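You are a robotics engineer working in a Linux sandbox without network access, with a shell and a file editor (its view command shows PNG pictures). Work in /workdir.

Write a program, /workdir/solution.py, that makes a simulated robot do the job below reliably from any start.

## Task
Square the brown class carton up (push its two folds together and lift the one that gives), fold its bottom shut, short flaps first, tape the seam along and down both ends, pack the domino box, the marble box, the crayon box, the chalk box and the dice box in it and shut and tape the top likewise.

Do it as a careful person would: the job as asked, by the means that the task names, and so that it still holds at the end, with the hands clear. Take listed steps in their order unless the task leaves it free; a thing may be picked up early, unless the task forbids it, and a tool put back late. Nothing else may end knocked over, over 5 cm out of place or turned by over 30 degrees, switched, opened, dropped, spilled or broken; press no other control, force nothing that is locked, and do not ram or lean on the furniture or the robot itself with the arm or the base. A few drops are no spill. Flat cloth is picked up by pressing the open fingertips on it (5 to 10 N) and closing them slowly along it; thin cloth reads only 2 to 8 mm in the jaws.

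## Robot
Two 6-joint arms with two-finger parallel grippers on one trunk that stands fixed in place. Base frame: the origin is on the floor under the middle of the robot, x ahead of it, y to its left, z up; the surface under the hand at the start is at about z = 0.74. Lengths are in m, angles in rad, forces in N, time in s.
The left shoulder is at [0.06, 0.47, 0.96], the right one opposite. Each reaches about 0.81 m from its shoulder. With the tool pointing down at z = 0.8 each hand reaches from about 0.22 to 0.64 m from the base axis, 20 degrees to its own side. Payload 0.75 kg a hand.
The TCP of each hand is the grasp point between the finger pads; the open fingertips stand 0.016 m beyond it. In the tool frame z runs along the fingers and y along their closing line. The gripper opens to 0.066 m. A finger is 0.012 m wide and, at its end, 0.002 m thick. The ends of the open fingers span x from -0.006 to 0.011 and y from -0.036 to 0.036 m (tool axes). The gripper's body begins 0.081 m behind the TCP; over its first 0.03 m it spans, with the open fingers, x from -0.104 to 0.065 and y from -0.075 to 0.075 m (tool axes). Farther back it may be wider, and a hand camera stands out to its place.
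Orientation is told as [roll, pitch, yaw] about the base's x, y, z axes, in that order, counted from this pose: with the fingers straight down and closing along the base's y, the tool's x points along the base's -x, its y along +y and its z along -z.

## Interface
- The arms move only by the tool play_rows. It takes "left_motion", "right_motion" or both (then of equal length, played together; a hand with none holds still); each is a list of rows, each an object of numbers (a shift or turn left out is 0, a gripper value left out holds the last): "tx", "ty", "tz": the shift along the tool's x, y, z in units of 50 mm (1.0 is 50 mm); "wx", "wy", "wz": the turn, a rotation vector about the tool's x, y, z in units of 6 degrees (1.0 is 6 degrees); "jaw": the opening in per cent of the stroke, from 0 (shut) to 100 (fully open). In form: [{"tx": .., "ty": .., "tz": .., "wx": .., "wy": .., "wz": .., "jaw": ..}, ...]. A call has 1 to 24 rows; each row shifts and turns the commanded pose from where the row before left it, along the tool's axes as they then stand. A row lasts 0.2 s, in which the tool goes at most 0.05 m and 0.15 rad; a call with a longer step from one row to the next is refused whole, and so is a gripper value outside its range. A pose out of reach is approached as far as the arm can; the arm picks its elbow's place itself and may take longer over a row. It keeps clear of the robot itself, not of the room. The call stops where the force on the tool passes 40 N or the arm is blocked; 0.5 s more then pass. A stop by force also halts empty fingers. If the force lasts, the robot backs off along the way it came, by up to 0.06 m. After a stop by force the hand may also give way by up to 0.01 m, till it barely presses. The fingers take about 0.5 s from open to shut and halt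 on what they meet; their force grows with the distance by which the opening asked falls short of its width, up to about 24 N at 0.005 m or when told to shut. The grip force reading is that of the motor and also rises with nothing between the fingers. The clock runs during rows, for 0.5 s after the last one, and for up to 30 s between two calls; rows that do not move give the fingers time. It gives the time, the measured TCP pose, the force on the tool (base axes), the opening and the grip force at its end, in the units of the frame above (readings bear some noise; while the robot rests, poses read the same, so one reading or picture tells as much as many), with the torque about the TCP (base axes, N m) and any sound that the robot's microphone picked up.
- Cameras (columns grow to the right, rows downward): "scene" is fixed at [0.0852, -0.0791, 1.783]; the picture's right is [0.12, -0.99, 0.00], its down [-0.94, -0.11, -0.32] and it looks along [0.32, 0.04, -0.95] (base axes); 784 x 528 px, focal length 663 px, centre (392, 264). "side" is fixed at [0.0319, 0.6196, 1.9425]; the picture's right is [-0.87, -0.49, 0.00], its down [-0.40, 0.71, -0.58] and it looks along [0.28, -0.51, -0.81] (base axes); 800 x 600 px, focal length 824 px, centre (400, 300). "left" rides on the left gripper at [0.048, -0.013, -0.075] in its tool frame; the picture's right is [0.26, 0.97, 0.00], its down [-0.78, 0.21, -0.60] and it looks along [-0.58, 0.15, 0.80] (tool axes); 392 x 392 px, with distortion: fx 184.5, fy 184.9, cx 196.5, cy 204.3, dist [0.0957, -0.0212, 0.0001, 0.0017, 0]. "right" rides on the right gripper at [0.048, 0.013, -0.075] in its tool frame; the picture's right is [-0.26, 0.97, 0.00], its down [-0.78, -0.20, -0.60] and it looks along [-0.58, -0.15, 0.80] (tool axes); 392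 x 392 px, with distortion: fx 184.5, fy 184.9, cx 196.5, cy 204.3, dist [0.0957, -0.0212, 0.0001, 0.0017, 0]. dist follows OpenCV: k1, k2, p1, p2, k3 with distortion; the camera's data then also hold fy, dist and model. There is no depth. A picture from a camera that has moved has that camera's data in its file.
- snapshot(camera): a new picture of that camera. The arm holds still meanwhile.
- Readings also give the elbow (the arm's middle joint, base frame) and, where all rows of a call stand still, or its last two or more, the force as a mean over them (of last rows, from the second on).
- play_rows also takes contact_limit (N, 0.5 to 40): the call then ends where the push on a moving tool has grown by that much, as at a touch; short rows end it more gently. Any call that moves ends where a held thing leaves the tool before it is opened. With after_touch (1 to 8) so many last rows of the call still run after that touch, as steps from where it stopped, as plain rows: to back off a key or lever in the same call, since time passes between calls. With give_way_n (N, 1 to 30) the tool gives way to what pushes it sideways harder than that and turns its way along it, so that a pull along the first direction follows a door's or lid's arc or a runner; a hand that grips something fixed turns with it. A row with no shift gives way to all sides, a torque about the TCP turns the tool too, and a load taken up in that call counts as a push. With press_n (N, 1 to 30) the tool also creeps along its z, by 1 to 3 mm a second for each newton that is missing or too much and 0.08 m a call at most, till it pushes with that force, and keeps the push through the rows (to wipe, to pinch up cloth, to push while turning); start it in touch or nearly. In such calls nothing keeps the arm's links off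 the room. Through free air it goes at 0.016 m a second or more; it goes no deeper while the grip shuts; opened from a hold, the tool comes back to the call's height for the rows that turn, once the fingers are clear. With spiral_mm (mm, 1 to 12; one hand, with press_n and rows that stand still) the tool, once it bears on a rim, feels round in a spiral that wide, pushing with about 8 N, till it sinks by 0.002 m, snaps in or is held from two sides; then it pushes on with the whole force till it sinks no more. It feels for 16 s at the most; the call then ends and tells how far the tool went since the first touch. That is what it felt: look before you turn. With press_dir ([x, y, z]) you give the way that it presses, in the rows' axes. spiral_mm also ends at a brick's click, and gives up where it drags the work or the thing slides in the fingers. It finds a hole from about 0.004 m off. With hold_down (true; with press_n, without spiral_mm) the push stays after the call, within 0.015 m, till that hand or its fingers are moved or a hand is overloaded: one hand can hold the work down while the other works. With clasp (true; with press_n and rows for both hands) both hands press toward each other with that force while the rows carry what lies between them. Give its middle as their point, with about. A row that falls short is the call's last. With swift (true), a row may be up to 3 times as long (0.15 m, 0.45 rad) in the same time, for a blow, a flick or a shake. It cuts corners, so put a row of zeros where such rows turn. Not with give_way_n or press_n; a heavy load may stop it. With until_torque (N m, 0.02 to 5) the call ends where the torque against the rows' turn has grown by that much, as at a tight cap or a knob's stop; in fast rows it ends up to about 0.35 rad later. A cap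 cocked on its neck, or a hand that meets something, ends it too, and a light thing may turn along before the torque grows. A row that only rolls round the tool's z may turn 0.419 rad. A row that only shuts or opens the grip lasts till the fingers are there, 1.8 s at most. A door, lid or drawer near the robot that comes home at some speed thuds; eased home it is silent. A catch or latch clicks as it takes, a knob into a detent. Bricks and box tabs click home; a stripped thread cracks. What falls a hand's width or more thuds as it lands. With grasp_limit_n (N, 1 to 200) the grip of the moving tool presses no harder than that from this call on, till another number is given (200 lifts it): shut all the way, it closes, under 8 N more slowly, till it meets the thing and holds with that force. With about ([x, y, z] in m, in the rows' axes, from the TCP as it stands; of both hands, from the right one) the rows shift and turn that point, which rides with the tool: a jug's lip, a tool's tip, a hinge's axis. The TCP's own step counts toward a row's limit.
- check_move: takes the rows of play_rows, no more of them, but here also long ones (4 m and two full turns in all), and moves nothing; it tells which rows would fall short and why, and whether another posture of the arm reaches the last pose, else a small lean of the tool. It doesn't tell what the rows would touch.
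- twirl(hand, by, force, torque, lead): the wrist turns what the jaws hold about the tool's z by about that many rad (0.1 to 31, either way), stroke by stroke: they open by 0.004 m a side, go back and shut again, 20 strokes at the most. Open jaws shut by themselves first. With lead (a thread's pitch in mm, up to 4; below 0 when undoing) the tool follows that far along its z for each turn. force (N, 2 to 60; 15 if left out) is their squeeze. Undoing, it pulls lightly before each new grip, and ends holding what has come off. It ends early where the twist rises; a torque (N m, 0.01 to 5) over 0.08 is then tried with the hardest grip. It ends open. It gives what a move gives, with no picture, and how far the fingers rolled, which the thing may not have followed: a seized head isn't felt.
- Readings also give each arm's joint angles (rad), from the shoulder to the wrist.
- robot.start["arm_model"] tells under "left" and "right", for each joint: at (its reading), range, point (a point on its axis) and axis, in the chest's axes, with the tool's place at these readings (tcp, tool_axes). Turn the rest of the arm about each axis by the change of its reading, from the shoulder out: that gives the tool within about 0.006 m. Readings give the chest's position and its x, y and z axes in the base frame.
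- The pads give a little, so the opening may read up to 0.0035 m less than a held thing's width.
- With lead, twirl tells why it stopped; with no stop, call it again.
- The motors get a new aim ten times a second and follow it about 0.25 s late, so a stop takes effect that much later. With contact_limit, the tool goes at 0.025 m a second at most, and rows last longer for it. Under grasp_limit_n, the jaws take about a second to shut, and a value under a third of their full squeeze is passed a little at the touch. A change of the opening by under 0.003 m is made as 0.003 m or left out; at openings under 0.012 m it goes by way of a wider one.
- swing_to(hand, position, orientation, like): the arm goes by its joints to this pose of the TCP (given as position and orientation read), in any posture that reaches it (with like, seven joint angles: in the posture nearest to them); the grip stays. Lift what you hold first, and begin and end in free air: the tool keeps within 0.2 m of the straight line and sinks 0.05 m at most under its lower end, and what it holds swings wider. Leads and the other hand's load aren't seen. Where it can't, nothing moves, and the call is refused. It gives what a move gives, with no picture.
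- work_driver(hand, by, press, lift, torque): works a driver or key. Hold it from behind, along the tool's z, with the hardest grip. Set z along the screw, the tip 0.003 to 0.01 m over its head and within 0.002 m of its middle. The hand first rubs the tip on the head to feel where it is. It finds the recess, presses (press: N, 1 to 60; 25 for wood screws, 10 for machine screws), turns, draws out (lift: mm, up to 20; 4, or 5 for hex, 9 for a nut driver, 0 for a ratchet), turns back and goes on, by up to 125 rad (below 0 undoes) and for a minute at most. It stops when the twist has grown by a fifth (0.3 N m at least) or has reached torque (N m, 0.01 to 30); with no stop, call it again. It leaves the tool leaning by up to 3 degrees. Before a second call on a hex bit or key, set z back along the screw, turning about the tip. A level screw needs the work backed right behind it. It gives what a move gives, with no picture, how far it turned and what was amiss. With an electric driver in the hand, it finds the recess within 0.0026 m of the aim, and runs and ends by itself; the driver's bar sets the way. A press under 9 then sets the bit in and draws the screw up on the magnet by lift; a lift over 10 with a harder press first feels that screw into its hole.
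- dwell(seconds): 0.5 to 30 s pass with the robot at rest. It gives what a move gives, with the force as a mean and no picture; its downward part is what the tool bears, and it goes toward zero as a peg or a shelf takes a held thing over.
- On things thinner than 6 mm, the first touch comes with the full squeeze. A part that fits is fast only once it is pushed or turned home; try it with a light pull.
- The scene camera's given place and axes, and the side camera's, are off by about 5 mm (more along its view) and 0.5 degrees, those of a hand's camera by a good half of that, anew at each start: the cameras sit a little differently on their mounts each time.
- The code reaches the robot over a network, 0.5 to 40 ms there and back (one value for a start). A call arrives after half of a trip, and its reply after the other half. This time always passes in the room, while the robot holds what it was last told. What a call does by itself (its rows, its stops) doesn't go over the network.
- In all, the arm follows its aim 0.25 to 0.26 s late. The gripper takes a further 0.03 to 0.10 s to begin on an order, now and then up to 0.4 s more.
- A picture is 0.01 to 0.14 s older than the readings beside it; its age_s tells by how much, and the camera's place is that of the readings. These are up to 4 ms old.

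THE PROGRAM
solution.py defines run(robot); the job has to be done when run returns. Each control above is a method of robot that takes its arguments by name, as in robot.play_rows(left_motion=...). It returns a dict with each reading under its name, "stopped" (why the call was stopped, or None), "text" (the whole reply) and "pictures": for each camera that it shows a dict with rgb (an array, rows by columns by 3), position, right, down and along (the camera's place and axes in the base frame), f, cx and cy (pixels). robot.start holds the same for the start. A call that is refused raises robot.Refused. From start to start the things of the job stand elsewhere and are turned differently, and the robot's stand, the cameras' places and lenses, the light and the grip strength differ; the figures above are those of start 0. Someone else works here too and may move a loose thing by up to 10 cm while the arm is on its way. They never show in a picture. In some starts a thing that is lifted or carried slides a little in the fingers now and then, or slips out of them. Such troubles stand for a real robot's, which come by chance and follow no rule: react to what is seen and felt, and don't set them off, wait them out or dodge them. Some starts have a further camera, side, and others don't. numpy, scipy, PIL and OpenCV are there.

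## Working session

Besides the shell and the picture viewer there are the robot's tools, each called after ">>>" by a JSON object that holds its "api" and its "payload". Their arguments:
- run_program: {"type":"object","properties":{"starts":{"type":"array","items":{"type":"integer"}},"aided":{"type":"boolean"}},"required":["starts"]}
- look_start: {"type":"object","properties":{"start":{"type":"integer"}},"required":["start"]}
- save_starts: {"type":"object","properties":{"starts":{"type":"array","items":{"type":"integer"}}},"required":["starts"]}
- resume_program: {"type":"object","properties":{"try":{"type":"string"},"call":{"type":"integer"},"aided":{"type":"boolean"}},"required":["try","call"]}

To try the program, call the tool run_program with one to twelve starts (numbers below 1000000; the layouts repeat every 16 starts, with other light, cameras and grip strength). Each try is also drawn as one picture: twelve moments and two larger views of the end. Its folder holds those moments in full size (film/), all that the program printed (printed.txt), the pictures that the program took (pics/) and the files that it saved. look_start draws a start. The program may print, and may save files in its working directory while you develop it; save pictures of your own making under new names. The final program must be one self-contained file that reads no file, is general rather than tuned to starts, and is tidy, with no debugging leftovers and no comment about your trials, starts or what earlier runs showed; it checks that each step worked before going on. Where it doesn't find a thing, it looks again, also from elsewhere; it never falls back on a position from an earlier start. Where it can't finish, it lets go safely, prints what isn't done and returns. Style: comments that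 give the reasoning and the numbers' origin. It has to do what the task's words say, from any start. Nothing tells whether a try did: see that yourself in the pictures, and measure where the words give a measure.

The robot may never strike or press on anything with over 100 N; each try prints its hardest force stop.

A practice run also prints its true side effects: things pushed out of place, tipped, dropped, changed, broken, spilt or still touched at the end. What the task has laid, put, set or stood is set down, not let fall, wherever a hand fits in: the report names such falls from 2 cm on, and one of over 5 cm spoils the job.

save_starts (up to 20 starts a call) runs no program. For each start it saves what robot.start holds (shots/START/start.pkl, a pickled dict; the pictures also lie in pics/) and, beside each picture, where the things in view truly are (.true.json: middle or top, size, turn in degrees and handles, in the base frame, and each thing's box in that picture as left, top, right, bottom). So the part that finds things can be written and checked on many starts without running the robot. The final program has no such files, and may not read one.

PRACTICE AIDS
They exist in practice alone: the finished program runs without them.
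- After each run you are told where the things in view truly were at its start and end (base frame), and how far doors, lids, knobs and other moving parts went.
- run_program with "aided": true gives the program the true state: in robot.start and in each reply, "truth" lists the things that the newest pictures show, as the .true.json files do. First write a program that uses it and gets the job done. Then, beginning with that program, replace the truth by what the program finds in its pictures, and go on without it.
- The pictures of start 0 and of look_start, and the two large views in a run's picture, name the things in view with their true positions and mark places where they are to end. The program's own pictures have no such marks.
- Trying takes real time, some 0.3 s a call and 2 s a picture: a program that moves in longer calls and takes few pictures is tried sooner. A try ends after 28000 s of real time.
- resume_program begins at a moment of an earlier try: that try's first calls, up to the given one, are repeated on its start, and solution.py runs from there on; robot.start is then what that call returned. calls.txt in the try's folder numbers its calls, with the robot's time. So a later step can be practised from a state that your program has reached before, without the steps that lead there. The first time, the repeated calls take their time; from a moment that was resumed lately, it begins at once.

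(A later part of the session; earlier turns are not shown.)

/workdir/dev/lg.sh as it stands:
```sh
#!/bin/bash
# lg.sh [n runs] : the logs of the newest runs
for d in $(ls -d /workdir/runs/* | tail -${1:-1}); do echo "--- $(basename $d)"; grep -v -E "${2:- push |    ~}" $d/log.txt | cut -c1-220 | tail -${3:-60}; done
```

>>> {"api": "run_program", "payload": {"starts": [8,5,14,1], "aided": true}}

```text
start 8: the program ran to its end; ended at 68 s after 50 calls; force stops 0; side effects: none; picture: runs/092_start8/film.png
truly, at the start (base frame, m): brown class carton middle [0.438, -0.16, 0.742], turned -100.0 degrees; domino box middle [0.448, 0.252, 0.767], turned 175.0 degrees; brown class carton inside top [0.394, -0.152, 0.828], turned -100.0 degrees; marble box middle [0.583, 0.259, 0.768], turned 168.0 degrees; crayon box middle [0.556, 0.091, 0.763], turned 170.0 degrees; chalk box middle [0.434, 0.153, 0.762], turned 177.0 degrees; dice box middle [0.567, 0.176, 0.765], turned 174.0 degrees; brown class carton left bottom flap middle [0.355, -0.11, 0.749], turned to 0.0 degrees (shut 90.0, open 0.0); brown class carton front bottom flap middle [0.345, -0.144, 0.742], turned to 0.0 degrees (shut 90.0, open 0.0); brown class carton left wall middle [0.444, -0.125, 0.749], turned to 2.0 degrees (shut 90.0, open 0.0); brown class carton back bottom flap middle [0.316, -0.311, 0.752], turned to 0.0 degrees (shut 90.0, open 0.0); brown class carton left top flap middle [0.533, -0.141, 0.749], turned to 0.0 degrees (shut 90.0, open 0.0); brown class carton front top flap middle [0.53, -0.176, 0.742], turned to 0.0 degrees (shut 90.0, open 0.0); brown class carton back wall middle [0.409, -0.327, 0.752], turned to 178.0 degrees (shut 90.0, open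 0.0); brown class carton right bottom flap middle [0.314, -0.347, 0.745], turned to -0.0 degrees (shut 90.0, open 0.0); brown class carton right wall middle [0.403, -0.362, 0.745], turned to 2.0 degrees (shut 90.0, open 0.0)
truly, at the end (base frame, m): brown class carton middle [0.438, -0.16, 0.742], turned -100.0 degrees; domino box middle [0.448, 0.252, 0.767], turned 175.0 degrees; brown class carton inside top [0.394, -0.152, 0.828], turned -100.0 degrees; marble box middle [0.583, 0.259, 0.768], turned 168.0 degrees; crayon box middle [0.556, 0.091, 0.763], turned 170.0 degrees; chalk box middle [0.434, 0.153, 0.762], turned 177.0 degrees; dice box middle [0.567, 0.176, 0.765], turned 174.0 degrees
truly, parts that move: brown class carton left bottom flap turns from 90 (shut) to 0 (open) degrees: 0 at the start, 0 to 0 on the way, 0 at the end; brown class carton front bottom flap turns from 90 (shut) to 0 (open) degrees: 0 at the start, 0 to 0 on the way, 0 at the end; brown class carton left wall turns from 90 (shut) to 0 (open) degrees: 2 at the start, 2 to 2 on the way, 2 at the end; brown class carton back bottom flap turns from 90 (shut) to 0 (open) degrees: 0 at the start, 0 to 0 on the way, 0 at the end; brown class carton left top flap turns from 90 (shut) to 0 (open) degrees: 0 at the start, 0 to 0 on the way, 0 at the end; brown class carton front top flap turns from 90 (shut) to 0 (open) degrees: 0 at the start, 0 to 0 on the way, 0 at the end; brown class carton back wall turns from 90 (shut) to 0 (open) degrees: 178 at the start, 178 to 178 on the way, 178 at the end; brown class carton right bottom flap turns from 90 (shut) to 0 (open) degrees: -0 at the start, -0 to -0 on the way, -0 at the end

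start 5: the program ran to its end; ended at 65 s after 50 calls; force stops 0; side effects: none; picture: runs/092_start5/film.png
truly, at the start (base frame, m): brown class carton middle [0.368, -0.253, 0.742], turned -68.0 degrees; domino box middle [0.436, 0.147, 0.767], turned -155.0 degrees; brown class carton inside top [0.327, -0.27, 0.828], turned -68.0 degrees; marble box middle [0.549, 0.22, 0.768], turned -162.0 degrees; crayon box middle [0.61, 0.061, 0.763], turned -160.0 degrees; chalk box middle [0.473, 0.054, 0.762], turned -153.0 degrees; dice box middle [0.576, 0.14, 0.765], turned -156.0 degrees; brown class carton left wall middle [0.355, -0.221, 0.749], turned to 2.0 degrees (shut 90.0, open 0.0); brown class carton left bottom flap middle [0.272, -0.255, 0.749], turned to 0.0 degrees (shut 90.0, open 0.0); brown class carton left top flap middle [0.438, -0.187, 0.749], turned to 0.0 degrees (shut 90.0, open 0.0); brown class carton front bottom flap middle [0.281, -0.289, 0.742], turned to 0.0 degrees (shut 90.0, open 0.0); brown class carton front top flap middle [0.455, -0.218, 0.742], turned to 0.0 degrees (shut 90.0, open 0.0); brown class carton back wall middle [0.432, -0.411, 0.752], turned to 178.0 degrees (shut 90.0, open 0.0); brown class carton back bottom flap middle [0.345, -0.446, 0.752], turned to 0.0 degrees (shut 90.0, open 0.0); brown class carton back top flap middle [0.519, -0.375, 0.752], turned to 0.0 degrees (shut 90.0, open 0.0)
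truly, at the end (base frame, m): brown class carton middle [0.368, -0.253, 0.742], turned -68.0 degrees; domino box middle [0.436, 0.147, 0.767], turned -155.0 degrees; brown class carton inside top [0.327, -0.27, 0.828], turned -68.0 degrees; marble box middle [0.549, 0.22, 0.768], turned -162.0 degrees; crayon box middle [0.61, 0.061, 0.763], turned -160.0 degrees; chalk box middle [0.473, 0.054, 0.762], turned -153.0 degrees; dice box middle [0.576, 0.14, 0.765], turned -156.0 degrees; brown class carton back bottom flap middle [0.345, -0.446, 0.752], turned to 0.0 degrees (shut 90.0, open 0.0)
truly, parts that move: brown class carton left wall turns from 90 (shut) to 0 (open) degrees: 2 at the start, 2 to 2 on the way, 2 at the end; brown class carton left bottom flap turns from 90 (shut) to 0 (open) degrees: 0 at the start, 0 to 0 on the way, 0 at the end; brown class carton left top flap turns from 90 (shut) to 0 (open) degrees: 0 at the start, 0 to 0 on the way, 0 at the end; brown class carton front bottom flap turns from 90 (shut) to 0 (open) degrees: 0 at the start, 0 to 0 on the way, 0 at the end; brown class carton front top flap turns from 90 (shut) to 0 (open) degrees: 0 at the start, 0 to 0 on the way, 0 at the end; brown class carton back wall turns from 90 (shut) to 0 (open) degrees: 178 at the start, 178 to 178 on the way, 178 at the end; brown class carton back bottom flap turns from 90 (shut) to 0 (open) degrees: 0 at the start, 0 to 0 on the way, 0 at the end; brown class carton back top flap turns from 90 (shut) to 0 (open) degrees: 0 at the start, 0 to 0 on the way, 0 at the end

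start 14: the program ran to its end; ended at 61 s after 44 calls; force stops 0; side effects: none; picture: runs/092_start14/film.png
truly, at the start (base frame, m): brown class carton middle [0.386, -0.141, 0.742], turned -107.0 degrees; domino box middle [0.382, 0.201, 0.767], turned -174.0 degrees; brown class carton inside top [0.344, -0.128, 0.828], turned -107.0 degrees; marble box middle [0.513, 0.234, 0.768], turned 179.0 degrees; crayon box middle [0.52, 0.064, 0.763], turned -179.0 degrees; chalk box middle [0.388, 0.101, 0.762], turned -172.0 degrees; dice box middle [0.513, 0.15, 0.765], turned -175.0 degrees; brown class carton front top flap middle [0.476, -0.168, 0.742], turned to 0.0 degrees (shut 90.0, open 0.0); brown class carton left top flap middle [0.482, -0.134, 0.749], turned to 0.0 degrees (shut 90.0, open 0.0); brown class carton left wall middle [0.396, -0.107, 0.749], turned to 2.0 degrees (shut 90.0, open 0.0); brown class carton back top flap middle [0.426, -0.331, 0.752], turned to 0.0 degrees (shut 90.0, open 0.0); brown class carton back wall middle [0.336, -0.303, 0.752], turned to 178.0 degrees (shut 90.0, open 0.0); brown class carton front bottom flap middle [0.296, -0.113, 0.742], turned to 0.0 degrees (shut 90.0, open 0.0); brown class carton left bottom flap middle [0.311, -0.081, 0.749], turned to 0.0 degrees (shut 90.0, open 0.0); goods board middle [0.448, 0.144, 0.744], turned 93.0 degrees; brown class carton back bottom flap middle [0.246, -0.275, 0.752], turned to 0.0 degrees (shut 90.0, open 0.0)
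truly, at the end (base frame, m): brown class carton middle [0.386, -0.141, 0.742], turned -107.0 degrees; domino box middle [0.382, 0.201, 0.767], turned -174.0 degrees; brown class carton inside top [0.344, -0.128, 0.828], turned -107.0 degrees; marble box middle [0.513, 0.234, 0.768], turned 179.0 degrees; crayon box middle [0.52, 0.064, 0.763], turned -179.0 degrees; chalk box middle [0.388, 0.101, 0.762], turned -172.0 degrees; dice box middle [0.513, 0.15, 0.765], turned -175.0 degrees; blue tape gun middle [0.407, -0.535, 0.769], turned -13.0 degrees
truly, parts that move: brown class carton front top flap turns from 90 (shut) to 0 (open) degrees: 0 at the start, 0 to 0 on the way, 0 at the end; brown class carton left top flap turns from 90 (shut) to 0 (open) degrees: 0 at the start, 0 to 0 on the way, 0 at the end; brown class carton left wall turns from 90 (shut) to 0 (open) degrees: 2 at the start, 2 to 2 on the way, 2 at the end; brown class carton back top flap turns from 90 (shut) to 0 (open) degrees: 0 at the start, 0 to 0 on the way, 0 at the end; brown class carton back wall turns from 90 (shut) to 0 (open) degrees: 178 at the start, 178 to 178 on the way, 178 at the end; brown class carton front bottom flap turns from 90 (shut) to 0 (open) degrees: 0 at the start, 0 to 0 on the way, 0 at the end; brown class carton left bottom flap turns from 90 (shut) to 0 (open) degrees: 0 at the start, 0 to 0 on the way, 0 at the end; brown class carton back bottom flap turns from 90 (shut) to 0 (open) degrees: 0 at the start, 0 to 0 on the way, 0 at the end

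start 1: the program ran to its end; ended at 68 s after 51 calls; force stops 0; side effects: none; picture: runs/092_start1/film.png
truly, at the start (base frame, m): brown class carton middle [0.468, -0.177, 0.742], turned -106.0 degrees; domino box middle [0.64, 0.069, 0.767], turned -27.0 degrees; brown class carton inside top [0.426, -0.165, 0.828], turned -106.0 degrees; marble box middle [0.512, 0.112, 0.768], turned -34.0 degrees; crayon box middle [0.599, 0.259, 0.763], turned -32.0 degrees; chalk box middle [0.69, 0.156, 0.762], turned -25.0 degrees; dice box middle [0.558, 0.183, 0.765], turned -28.0 degrees; brown class carton back bottom flap middle [0.331, -0.315, 0.752], turned to 0.0 degrees (shut 90.0, open 0.0); brown class carton front bottom flap middle [0.378, -0.152, 0.742], turned to 0.0 degrees (shut 90.0, open 0.0); brown class carton left bottom flap middle [0.392, -0.119, 0.749], turned to 0.0 degrees (shut 90.0, open 0.0); brown class carton back wall middle [0.422, -0.341, 0.752], turned to 178.0 degrees (shut 90.0, open 0.0); brown class carton right bottom flap middle [0.325, -0.35, 0.745], turned to -0.0 degrees (shut 90.0, open 0.0); brown class carton left wall middle [0.478, -0.144, 0.749], turned to 2.0 degrees (shut 90.0, open 0.0); brown class carton back top flap middle [0.512, -0.367, 0.752], turned to 0.0 degrees (shut 90.0, open 0.0); brown class carton front top flap middle [0.559, -0.203, 0.742], turned to 0.0 degrees (shut 90.0, open 0.0); brown class carton left top flap middle [0.565, -0.169, 0.749], turned to 0.0 degrees (shut 90.0, open 0.0)
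truly, at the end (base frame, m): brown class carton middle [0.468, -0.177, 0.742], turned -106.0 degrees; domino box middle [0.64, 0.069, 0.767], turned -27.0 degrees; brown class carton inside top [0.426, -0.165, 0.828], turned -106.0 degrees; marble box middle [0.512, 0.112, 0.768], turned -34.0 degrees; crayon box middle [0.599, 0.259, 0.763], turned -32.0 degrees; chalk box middle [0.69, 0.156, 0.762], turned -25.0 degrees; dice box middle [0.558, 0.183, 0.765], turned -28.0 degrees
truly, parts that move: brown class carton back bottom flap turns from 90 (shut) to 0 (open) degrees: 0 at the start, 0 to 0 on the way, 0 at the end; brown class carton front bottom flap turns from 90 (shut) to 0 (open) degrees: 0 at the start, 0 to 0 on the way, 0 at the end; brown class carton left bottom flap turns from 90 (shut) to 0 (open) degrees: 0 at the start, 0 to 0 on the way, 0 at the end; brown class carton back wall turns from 90 (shut) to 0 (open) degrees: 178 at the start, 178 to 178 on the way, 178 at the end; brown class carton right bottom flap turns from 90 (shut) to 0 (open) degrees: -0 at the start, -0 to -0 on the way, -0 at the end; brown class carton left wall turns from 90 (shut) to 0 (open) degrees: 2 at the start, 2 to 2 on the way, 2 at the end; brown class carton back top flap turns from 90 (shut) to 0 (open) degrees: 0 at the start, 0 to 0 on the way, 0 at the end; brown class carton front top flap turns from 90 (shut) to 0 (open) degrees: 0 at the start, 0 to 0 on the way, 0 at the end
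```

```bash
cd /workdir; dev/lg.sh 4 "    ~" 12; ls runs/092_start8/pics | grep png | tr '\n' ' '
```

```text
--- 092_start1
0 #### step 0 <lambda> t=0
5 #### step 1 <lambda> t=7
7 domino (-1 35 1 0) 0.018
15 marble (-1 15 1 0) 0.031
21 crayon (-1 15 -1 0) 0.029
27 chalk (-1 35 1 0) 0.018
33 dice (-1 15 1 0) 0.020
51 #### end 2
--- 092_start14
0 #### step 0 <lambda> t=0
2 #### step 1 <lambda> t=4
4 domino (1 15 -1 0) 0.044
12 marble (1 15 -1 0) 0.032
17 crayon (1 15 -1 0) 0.026
21 chalk (1 15 -1 0) 0.036
26 dice (1 15 -1 0) 0.022
44 #### end 2
--- 092_start5
0 #### step 0 <lambda> t=0
5 #### step 1 <lambda> t=7
7 domino (1 15 -1 0) 0.044
15 marble (1 15 -1 0) 0.033
19 crayon (1 35 -1 15) 0.011
24 chalk (1 15 -1 0) 0.028
30 dice (1 25 -1 0) 0.023
50 #### end 2
--- 092_start8
0 #### step 0 <lambda> t=0
5 #### step 1 <lambda> t=8
7 domino (1 15 -1 0) 0.043
17 marble (1 15 -1 0) 0.028
21 crayon (1 15 -1 0) 0.024
27 chalk (1 15 -1 0) 0.036
32 dice (1 15 -1 0) 0.023
50 #### end 2
000_left.png 000_right.png 000_scene.png 000_side.png 002_scene.png 004_right.png 006_left.png 007_right.png 014_left.png 018_left.png 023_left.png 030_left.png 036_left.png 040_left.png 044_left.png 051_right.png 053_right.png 056_right.png 
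```

```bash
cd /workdir && wc -l src/* dev/tail.py && cat src/00_head.py src/10_arms.py
```

```text
    9 src/00_head.py
  325 src/10_arms.py
  159 src/20_things.py
  135 src/30_poses.py
  190 src/35_tape.py
  532 src/40_job.py
  235 dev/tail.py
 1585 total
"""Square up a carton, shut and tape its bottom, pack five boxes in it, and shut and tape its top."""
import itertools
from dataclasses import dataclass, field, replace

import cv2
import numpy as np
from scipy.optimize import least_squares
from scipy.spatial.transform import Rotation

# ---------------------------------------------------------------- geometry
# Lengths are in m and angles in degrees, except for joints (rad). A pose is (TCP, tool axes as columns).
X, Y, Z = np.eye(3)
HANDS = ('left', 'right')
TABLE = 0.74
TIP = 0.016          # the fingertips stand this far beyond the TCP
STROKE = 0.066       # the widest opening


class Snag(Exception):
    """A step cannot be planned or did not go as planned."""


def sin(deg):
    return np.sin(np.radians(deg))


def cos(deg):
    return np.cos(np.radians(deg))


def unit(v):
    return np.asarray(v, float) / np.linalg.norm(v)


def way(deg):
    """The level direction at this bearing from the base's x."""
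    return np.array([cos(deg), sin(deg), 0.0])


def bearing(v):
    return np.degrees(np.arctan2(v[1], v[0]))


def level(v):
    return np.array([v[0], v[1], 0.0])


def near_angle(deg, ref, period=360):
    return ref + (deg - ref + period / 2) % period - period / 2


def turn(axis, deg):
    k = np.cross(np.eye(3), unit(axis))
    return np.eye(3) + sin(deg) * k + (1 - cos(deg)) * k @ k


def lean(toward, deg):
    """The tool's z when the hand's body leans this way from upright."""
    return -Z * cos(deg) - unit(toward) * sin(deg)


def frame(z, x):
    """Tool axes with this z, and x (the hand camera's side) as near to the given way as can be."""
    z = unit(z)
    x = unit(x - z * (z @ x))
    return np.column_stack([x, np.cross(z, x), z])


def tip_at(point, axes, side=0.0):
    """The pose that puts a fingertip, `side` from the middle along the tool's y, at this point."""
    return point - axes[:, 2] * TIP - axes[:, 1] * side, axes


def shifted(pose, by):
    return pose[0] + by, pose[1]


def backed(pose, by):
    return shifted(pose, -by * pose[1][:, 2])


def between(a, b, part):
    twist = Rotation.from_matrix(a[1].T @ b[1]).as_rotvec()
    return a[0] + (b[0] - a[0]) * part, a[1] @ Rotation.from_rotvec(twist * part).as_matrix()


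def rows_needed(a, b, step):
    """A row turns by 4 rad for each metre of its step, and stays under the robot's limit of 0.15 rad."""
    angle = np.arccos(np.clip((np.trace(a[1].T @ b[1]) - 1) / 2, -1, 1))
    return int(max(1, np.ceil(np.linalg.norm(b[0] - a[0]) / step), np.ceil(angle / np.clip(4 * step, 0.05, 0.14))))


# ---------------------------------------------------------------- the arm's kinematics
# Link lengths and joint ranges as robot.start["arm_model"] gives them; the third of the seven joints is fixed.
SHOULDER = {'left': np.array([0.06, 0.47, 0.96]), 'right': np.array([0.06, -0.47, 0.96])}
MIRROR = {'left': -1.0, 'right': 1.0}
ELBOW = np.array([0.06, 0.0, 0.3])
UPPER_ARM, FOREARM, WRIST_TO_TCP = np.linalg.norm(ELBOW), 0.3, 0.2
ELBOW_SET = np.arctan2(ELBOW[0], ELBOW[2])
JOINT_LOW = np.array([-3.054, -1.815, 0.035, -3.054, -1.8326, -3.054])
JOINT_HIGH = np.array([3.054, 1.2217, 3.1067, 3.054, 2.199, 3.054])
TOOL_IN_WRIST = np.array([[0, 0, 1.0], [0, 1, 0], [-1, 0, 0]])
TOOL_DOWN = np.diag([-1.0, 1, -1])


def spin(axis, rad):
    c, s, i, j = np.cos(rad), np.sin(rad), (axis + 1) % 3, (axis + 2) % 3
    m = np.eye(3)
    m[i, i], m[i, j], m[j, i], m[j, j] = c, -s, s, c
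    return m


def forward(hand, q):
    s = MIRROR[hand]
    upper = spin(2, s * q[0]) @ spin(1, q[1])
    fore = upper @ spin(1, q[2] - np.pi / 2)
    axes = fore @ spin(0, s * q[3]) @ spin(1, q[4]) @ spin(0, s * q[5]) @ TOOL_IN_WRIST
    return SHOULDER[hand] + upper @ ELBOW + fore[:, 0] * FOREARM + axes[:, 2] * WRIST_TO_TCP, axes


def inverse(hand, pose, near=None):
    """The joints for a pose, whatever their ranges, or None. Without `near` the wrist is not flipped over."""
    s, d = MIRROR[hand], pose[0] - pose[1][:, 2] * WRIST_TO_TCP - SHOULDER[hand]
    far = np.linalg.norm(d)
    if not 0.05 < far < UPPER_ARM + FOREARM - 0.001:
        return None
    yaw = np.arctan2(d[1], d[0])
    pitch = np.arctan2(np.hypot(d[0], d[1]), d[2]) - ELBOW_SET - np.arccos(
        (UPPER_ARM ** 2 + far ** 2 - FOREARM ** 2) / (2 * UPPER_ARM * far))
    bend = np.pi + ELBOW_SET - np.arccos((UPPER_ARM ** 2 + FOREARM ** 2 - far ** 2) / (2 * UPPER_ARM * FOREARM))
    m = (spin(2, yaw) @ spin(1, pitch + bend - np.pi / 2)).T @ pose[1] @ TOOL_IN_WRIST.T
    both = [np.array([s * yaw, pitch, bend, s * np.arctan2(k * m[1, 0], -k * m[2, 0]),
                      k * np.arccos(np.clip(m[0, 0], -1, 1)), s * np.arctan2(k * m[0, 1], k * m[0, 2])]) for k in (1, -1)]
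    if near is None:
        return both[0]
    return min((near_angle(q, near, 2 * np.pi) for q in both), key=lambda q: np.abs(q - near).sum())


def reach(hand, poses):
    """The room (m) that is left to the arm along these poses: to full stretch, to being folded up against its
    own shoulder and to the joints' ends (0.1 rad counts as 0.02 m). Below zero, it cannot do them."""
    room, q = 1.0, None
    for pose in poses:
        far = np.linalg.norm(pose[0] - pose[1][:, 2] * WRIST_TO_TCP - SHOULDER[hand])
        room = min(room, 0.602 - far, far - 0.145)
        q = inverse(hand, pose, q)
        if q is not None:
            room = min(room, 0.2 * min((q - JOINT_LOW).min(), (JOINT_HIGH - q).min(), abs(q[4]) - 0.25))
    return room


def hand_points(pose, opening):
    """Points on the hull of the gripper: fingers, rail, both cameras and wrist housing (sizes from its data sheet)."""
    w, rail = opening / 2, 0.075
    finger = [(x * back / 0.08, w + 0.002 + 0.45 * back, TIP - back) for back in (0, 0.015, 0.03, 0.045, 0.06, 0.08) for x in (-0.018, 0.018)]
    half = finger + [(0.025, rail, -0.083), (-0.025, rail, -0.083), (0.025, rail, -0.11), (-0.025, rail, -0.11),
                     (0.062, 0.02, -0.072), (0.062, 0.02, -0.11), (-0.06, 0.022, -0.085), (-0.104, 0.022, -0.088),
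                     (-0.104, 0.022, -0.125), (0.03, 0.03, -0.16), (-0.03, 0.03, -0.16), (0.03, 0.03, -0.22), (-0.03, 0.03, -0.22)]
    return pose[0] + np.vstack([half, np.multiply(half, (1, -1, 1))]) @ pose[1].T


class Arms:
    """Moves the two arms. The joints are soft, so each hand has an aim (where the tool is to be) and a bias
    (how far beyond the aim the motors are sent), which grows with what the readings show to be missing."""

    def __init__(self, robot):
        self.robot, self.reply, self.sounds = robot, robot.start, []
        self.sent, self.aim, self.bias = {}, {}, {}
        self.jaw = {hand: 100 for hand in HANDS}
        for hand in HANDS:
            self.sent[hand] = self.pose(hand)
            self.yield_up(hand)

    def pose(self, hand):
        axes = Rotation.from_euler('xyz', self.reply[hand + '_orientation']).as_matrix() @ TOOL_DOWN
        return np.array(self.reply[hand + '_position']), axes

    def joints(self, hand):
        return np.array(self.reply[hand + '_joint angles'])[[0, 1, 3, 4, 5, 6]]

    def force(self, hand):
        return np.array(self.reply[hand + '_contact_force'])

    def width(self, hand):
        return self.reply[hand + '_grip_width']

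    def missing(self, hand):
        return self.aim[hand][0] - self.pose(hand)[0]

    def call(self, name, **arguments):
        reply = getattr(self.robot, name)(**arguments)
        if 'left_position' in reply:
            self.reply = reply
        for line in reply['text'].splitlines():
            if line.startswith('heard:'):
                self.sounds += [word.strip() for word in line[len('heard:'):].split(',')]
        return reply

    def wait(self, seconds):
        self.call('dwell', seconds=seconds)

    def yield_up(self, hand):
        """Aim at where the tool is: the next move takes the load off it."""
        self.aim[hand], self.bias[hand] = self.pose(hand), (np.zeros(3), np.eye(3))

    def command(self, hand, pose):
        """The pose with the bias on it, or with as much of the bias as the arm can reach."""
        shift, twist = self.bias[hand]
        full = pose[0] + shift, twist @ pose[1]
        for part in (1, 0.75, 0.5, 0.25, 0):
            wanted = between(pose, full, part)
            if inverse(hand, wanted) is not None:
                return wanted
        raise Snag(f'the {hand} arm does not reach {pose[0].round(2)}')

    def follow(self, paths, jaws=None, step=0.03, **options):
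        """Take each hand through its poses (the same number for both), in straight lines of `step` a row."""
        rows, last = {hand: [] for hand in paths}, dict(self.sent)
        for poses in zip(*paths.values()):
            goals = {hand: self.command(hand, pose) for hand, pose in zip(paths, poses)}
            count = max(rows_needed(last[hand], goal, step) for hand, goal in goals.items())
            for hand, goal in goals.items():
                rows[hand] += [between(last[hand], goal, (i + 1) / count) for i in range(count)]
                last[hand] = goal
        for first in range(0, len(next(iter(rows.values()))), 24):
            self.play({hand: rows[hand][first:first + 24] for hand in paths}, jaws or {}, options)
        for hand in paths:
            self.aim[hand] = paths[hand][-1]

    def play(self, rows, jaws, options):
        motions, ends = {}, {}
        for hand, poses in rows.items():
            motion = motions[hand + '_motion'] = []
            for (p0, r0), (p1, r1) in zip([self.sent[hand]] + poses, poses):
                twist = Rotation.from_matrix(r0.T @ r1).as_rotvec(degrees=True) / 6
                motion.append(dict(zip(('tx', 'ty', 'tz', 'wx', 'wy', 'wz'), map(float, [*r0.T @ (p1 - p0) / 0.05, *twist]))))
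            if hand in jaws:
                motion[0]['jaw'] = self.jaw[hand] = float(jaws[hand])
            ends[hand] = poses[-1]
        reply = self.call('play_rows', **motions, **options)
        self.sent.update(ends)
        short = [hand for hand in rows if hand + ' hand out of reach' in reply['text']]
        if reply['stopped'] or short:
            # The robot then counts on from where the tool is; after a stop by force it does so for both hands.
            for hand in HANDS if 'force' in (reply['stopped'] or '') else short or rows:
                self.sent[hand] = self.pose(hand)
                self.yield_up(hand)
            raise Snag(reply['stopped'] or f'the {short[0]} arm fell short of its pose')

    def go(self, hand, pose, jaw=None, **options):
        self.follow({hand: [pose]}, None if jaw is None else {hand: jaw}, **options)

    def shift(self, hand, by, **options):
        self.go(hand, shifted(self.aim[hand], by), **options)

    def grip(self, jaws):
        self.follow({hand: [self.aim[hand]] for hand in jaws}, jaws)

    def let_go(self, jaws):
        """Take the load off first, or the hands would spring away as the fingers open."""
        for hand in jaws:
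            self.yield_up(hand)
        self.follow({hand: [self.aim[hand]] for hand in jaws}, step=0.01)
        self.grip(jaws)

    def correct(self, hand, free=None, gain=0.8, limit=0.045):
        """Add what is missing to the bias, but not along `free`, the way in which the hand bears on something."""
        shift, twist = self.bias[hand]
        error = self.missing(hand)
        if free is not None:
            error = error - free * (free @ error)
        shift = shift + gain * error
        off = Rotation.from_matrix(self.aim[hand][1] @ self.pose(hand)[1].T).as_rotvec()
        twist = (Rotation.from_rotvec(gain * off) * Rotation.from_matrix(twist)).as_rotvec()
        self.bias[hand] = (shift * min(1, limit / (np.linalg.norm(shift) + 1e-9)),
                           Rotation.from_rotvec(twist * min(1, 0.12 / (np.linalg.norm(twist) + 1e-9))).as_matrix())
        return np.linalg.norm(error)

    def settle(self, *hands, tolerance=0.003, rounds=4, free=None, limit=0.045):
        """Creep onto the aim. Returns how far the worse hand still is from it."""
        for done in range(rounds + 1):
            before = dict(self.bias)
            error = max([self.correct(hand, free, limit=limit) for hand in hands])
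            if error < tolerance or done == rounds:
                self.bias = before
                return error
            self.follow({hand: [self.aim[hand]] for hand in hands}, step=0.01)

    def track(self, poses_at, values, pieces=1, step=0.012, free=None, limit=0.045):
        """Follow {hand: pose} = poses_at(value) through the values under load, correcting after each piece."""
        for piece in np.array_split(np.asarray(values, float), pieces):
            poses = [poses_at(value) for value in piece]
            self.follow({hand: [p[hand] for p in poses] for hand in poses[0]}, step=step)
            for hand in poses[0]:
                self.correct(hand, free, limit=limit)

    def press(self, hand, newtons, limit=0.055):
        """Send the hand on downward until it reads this force; a stretched arm gives about 2 mm a newton."""
        for _ in range(7):
            lack = newtons - self.force(hand)[2]
            shift, twist = self.bias[hand]
            if lack < 1 or shift[2] <= -limit:
                return
            self.bias[hand] = shift - Z * min(0.0018 * lack, 0.012), twist
            self.go(hand, self.aim[hand], step=0.006)

    def touch_down(self, *hands):
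        """Sink onto what is just below. Friction in the joints is steady on the way, so a rise in force is the touch."""
        self.follow({hand: [shifted(self.aim[hand], -0.006 * Z)] for hand in hands}, step=0.006)
        free = {hand: self.force(hand)[2] for hand in hands}
        for _ in range(12):
            sinking = [hand for hand in hands if self.force(hand)[2] - free[hand] < 3]
            if not sinking:
                return
            self.follow({hand: [shifted(self.aim[hand], -0.003 * Z)] for hand in sinking})
        raise Snag('nothing was felt under the hand')

    def travel(self, goals, jaws=None, step=0.045):
        """Through free air, joint by joint (which keeps to the joints' ranges), never below the straight line."""
        paths = {}
        for hand, goal in goals.items():
            self.bias[hand] = np.zeros(3), np.eye(3)
            start, end = inverse(hand, self.sent[hand], self.joints(hand)), inverse(hand, goal)
            if end is None:
                raise Snag(f'the {hand} arm does not reach {goal[0].round(2)}')
            paths[hand] = (self.joints(hand) if start is None else start), end
        count = int(np.ceil(max(np.abs(b - a).max() for a, b in paths.values()) / 0.11)) + 1
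        for hand, (start, end) in paths.items():
            paths[hand] = []
            for part in np.arange(1, count + 1) / count:
                pose = forward(hand, start + (end - start) * part)
                raised = shifted(pose, Z * max(0, between(self.sent[hand], goals[hand], part)[0][2] - pose[0][2]))
                paths[hand].append(raised if reach(hand, [raised]) > 0 else pose)
        self.follow(paths, jaws, step)
```

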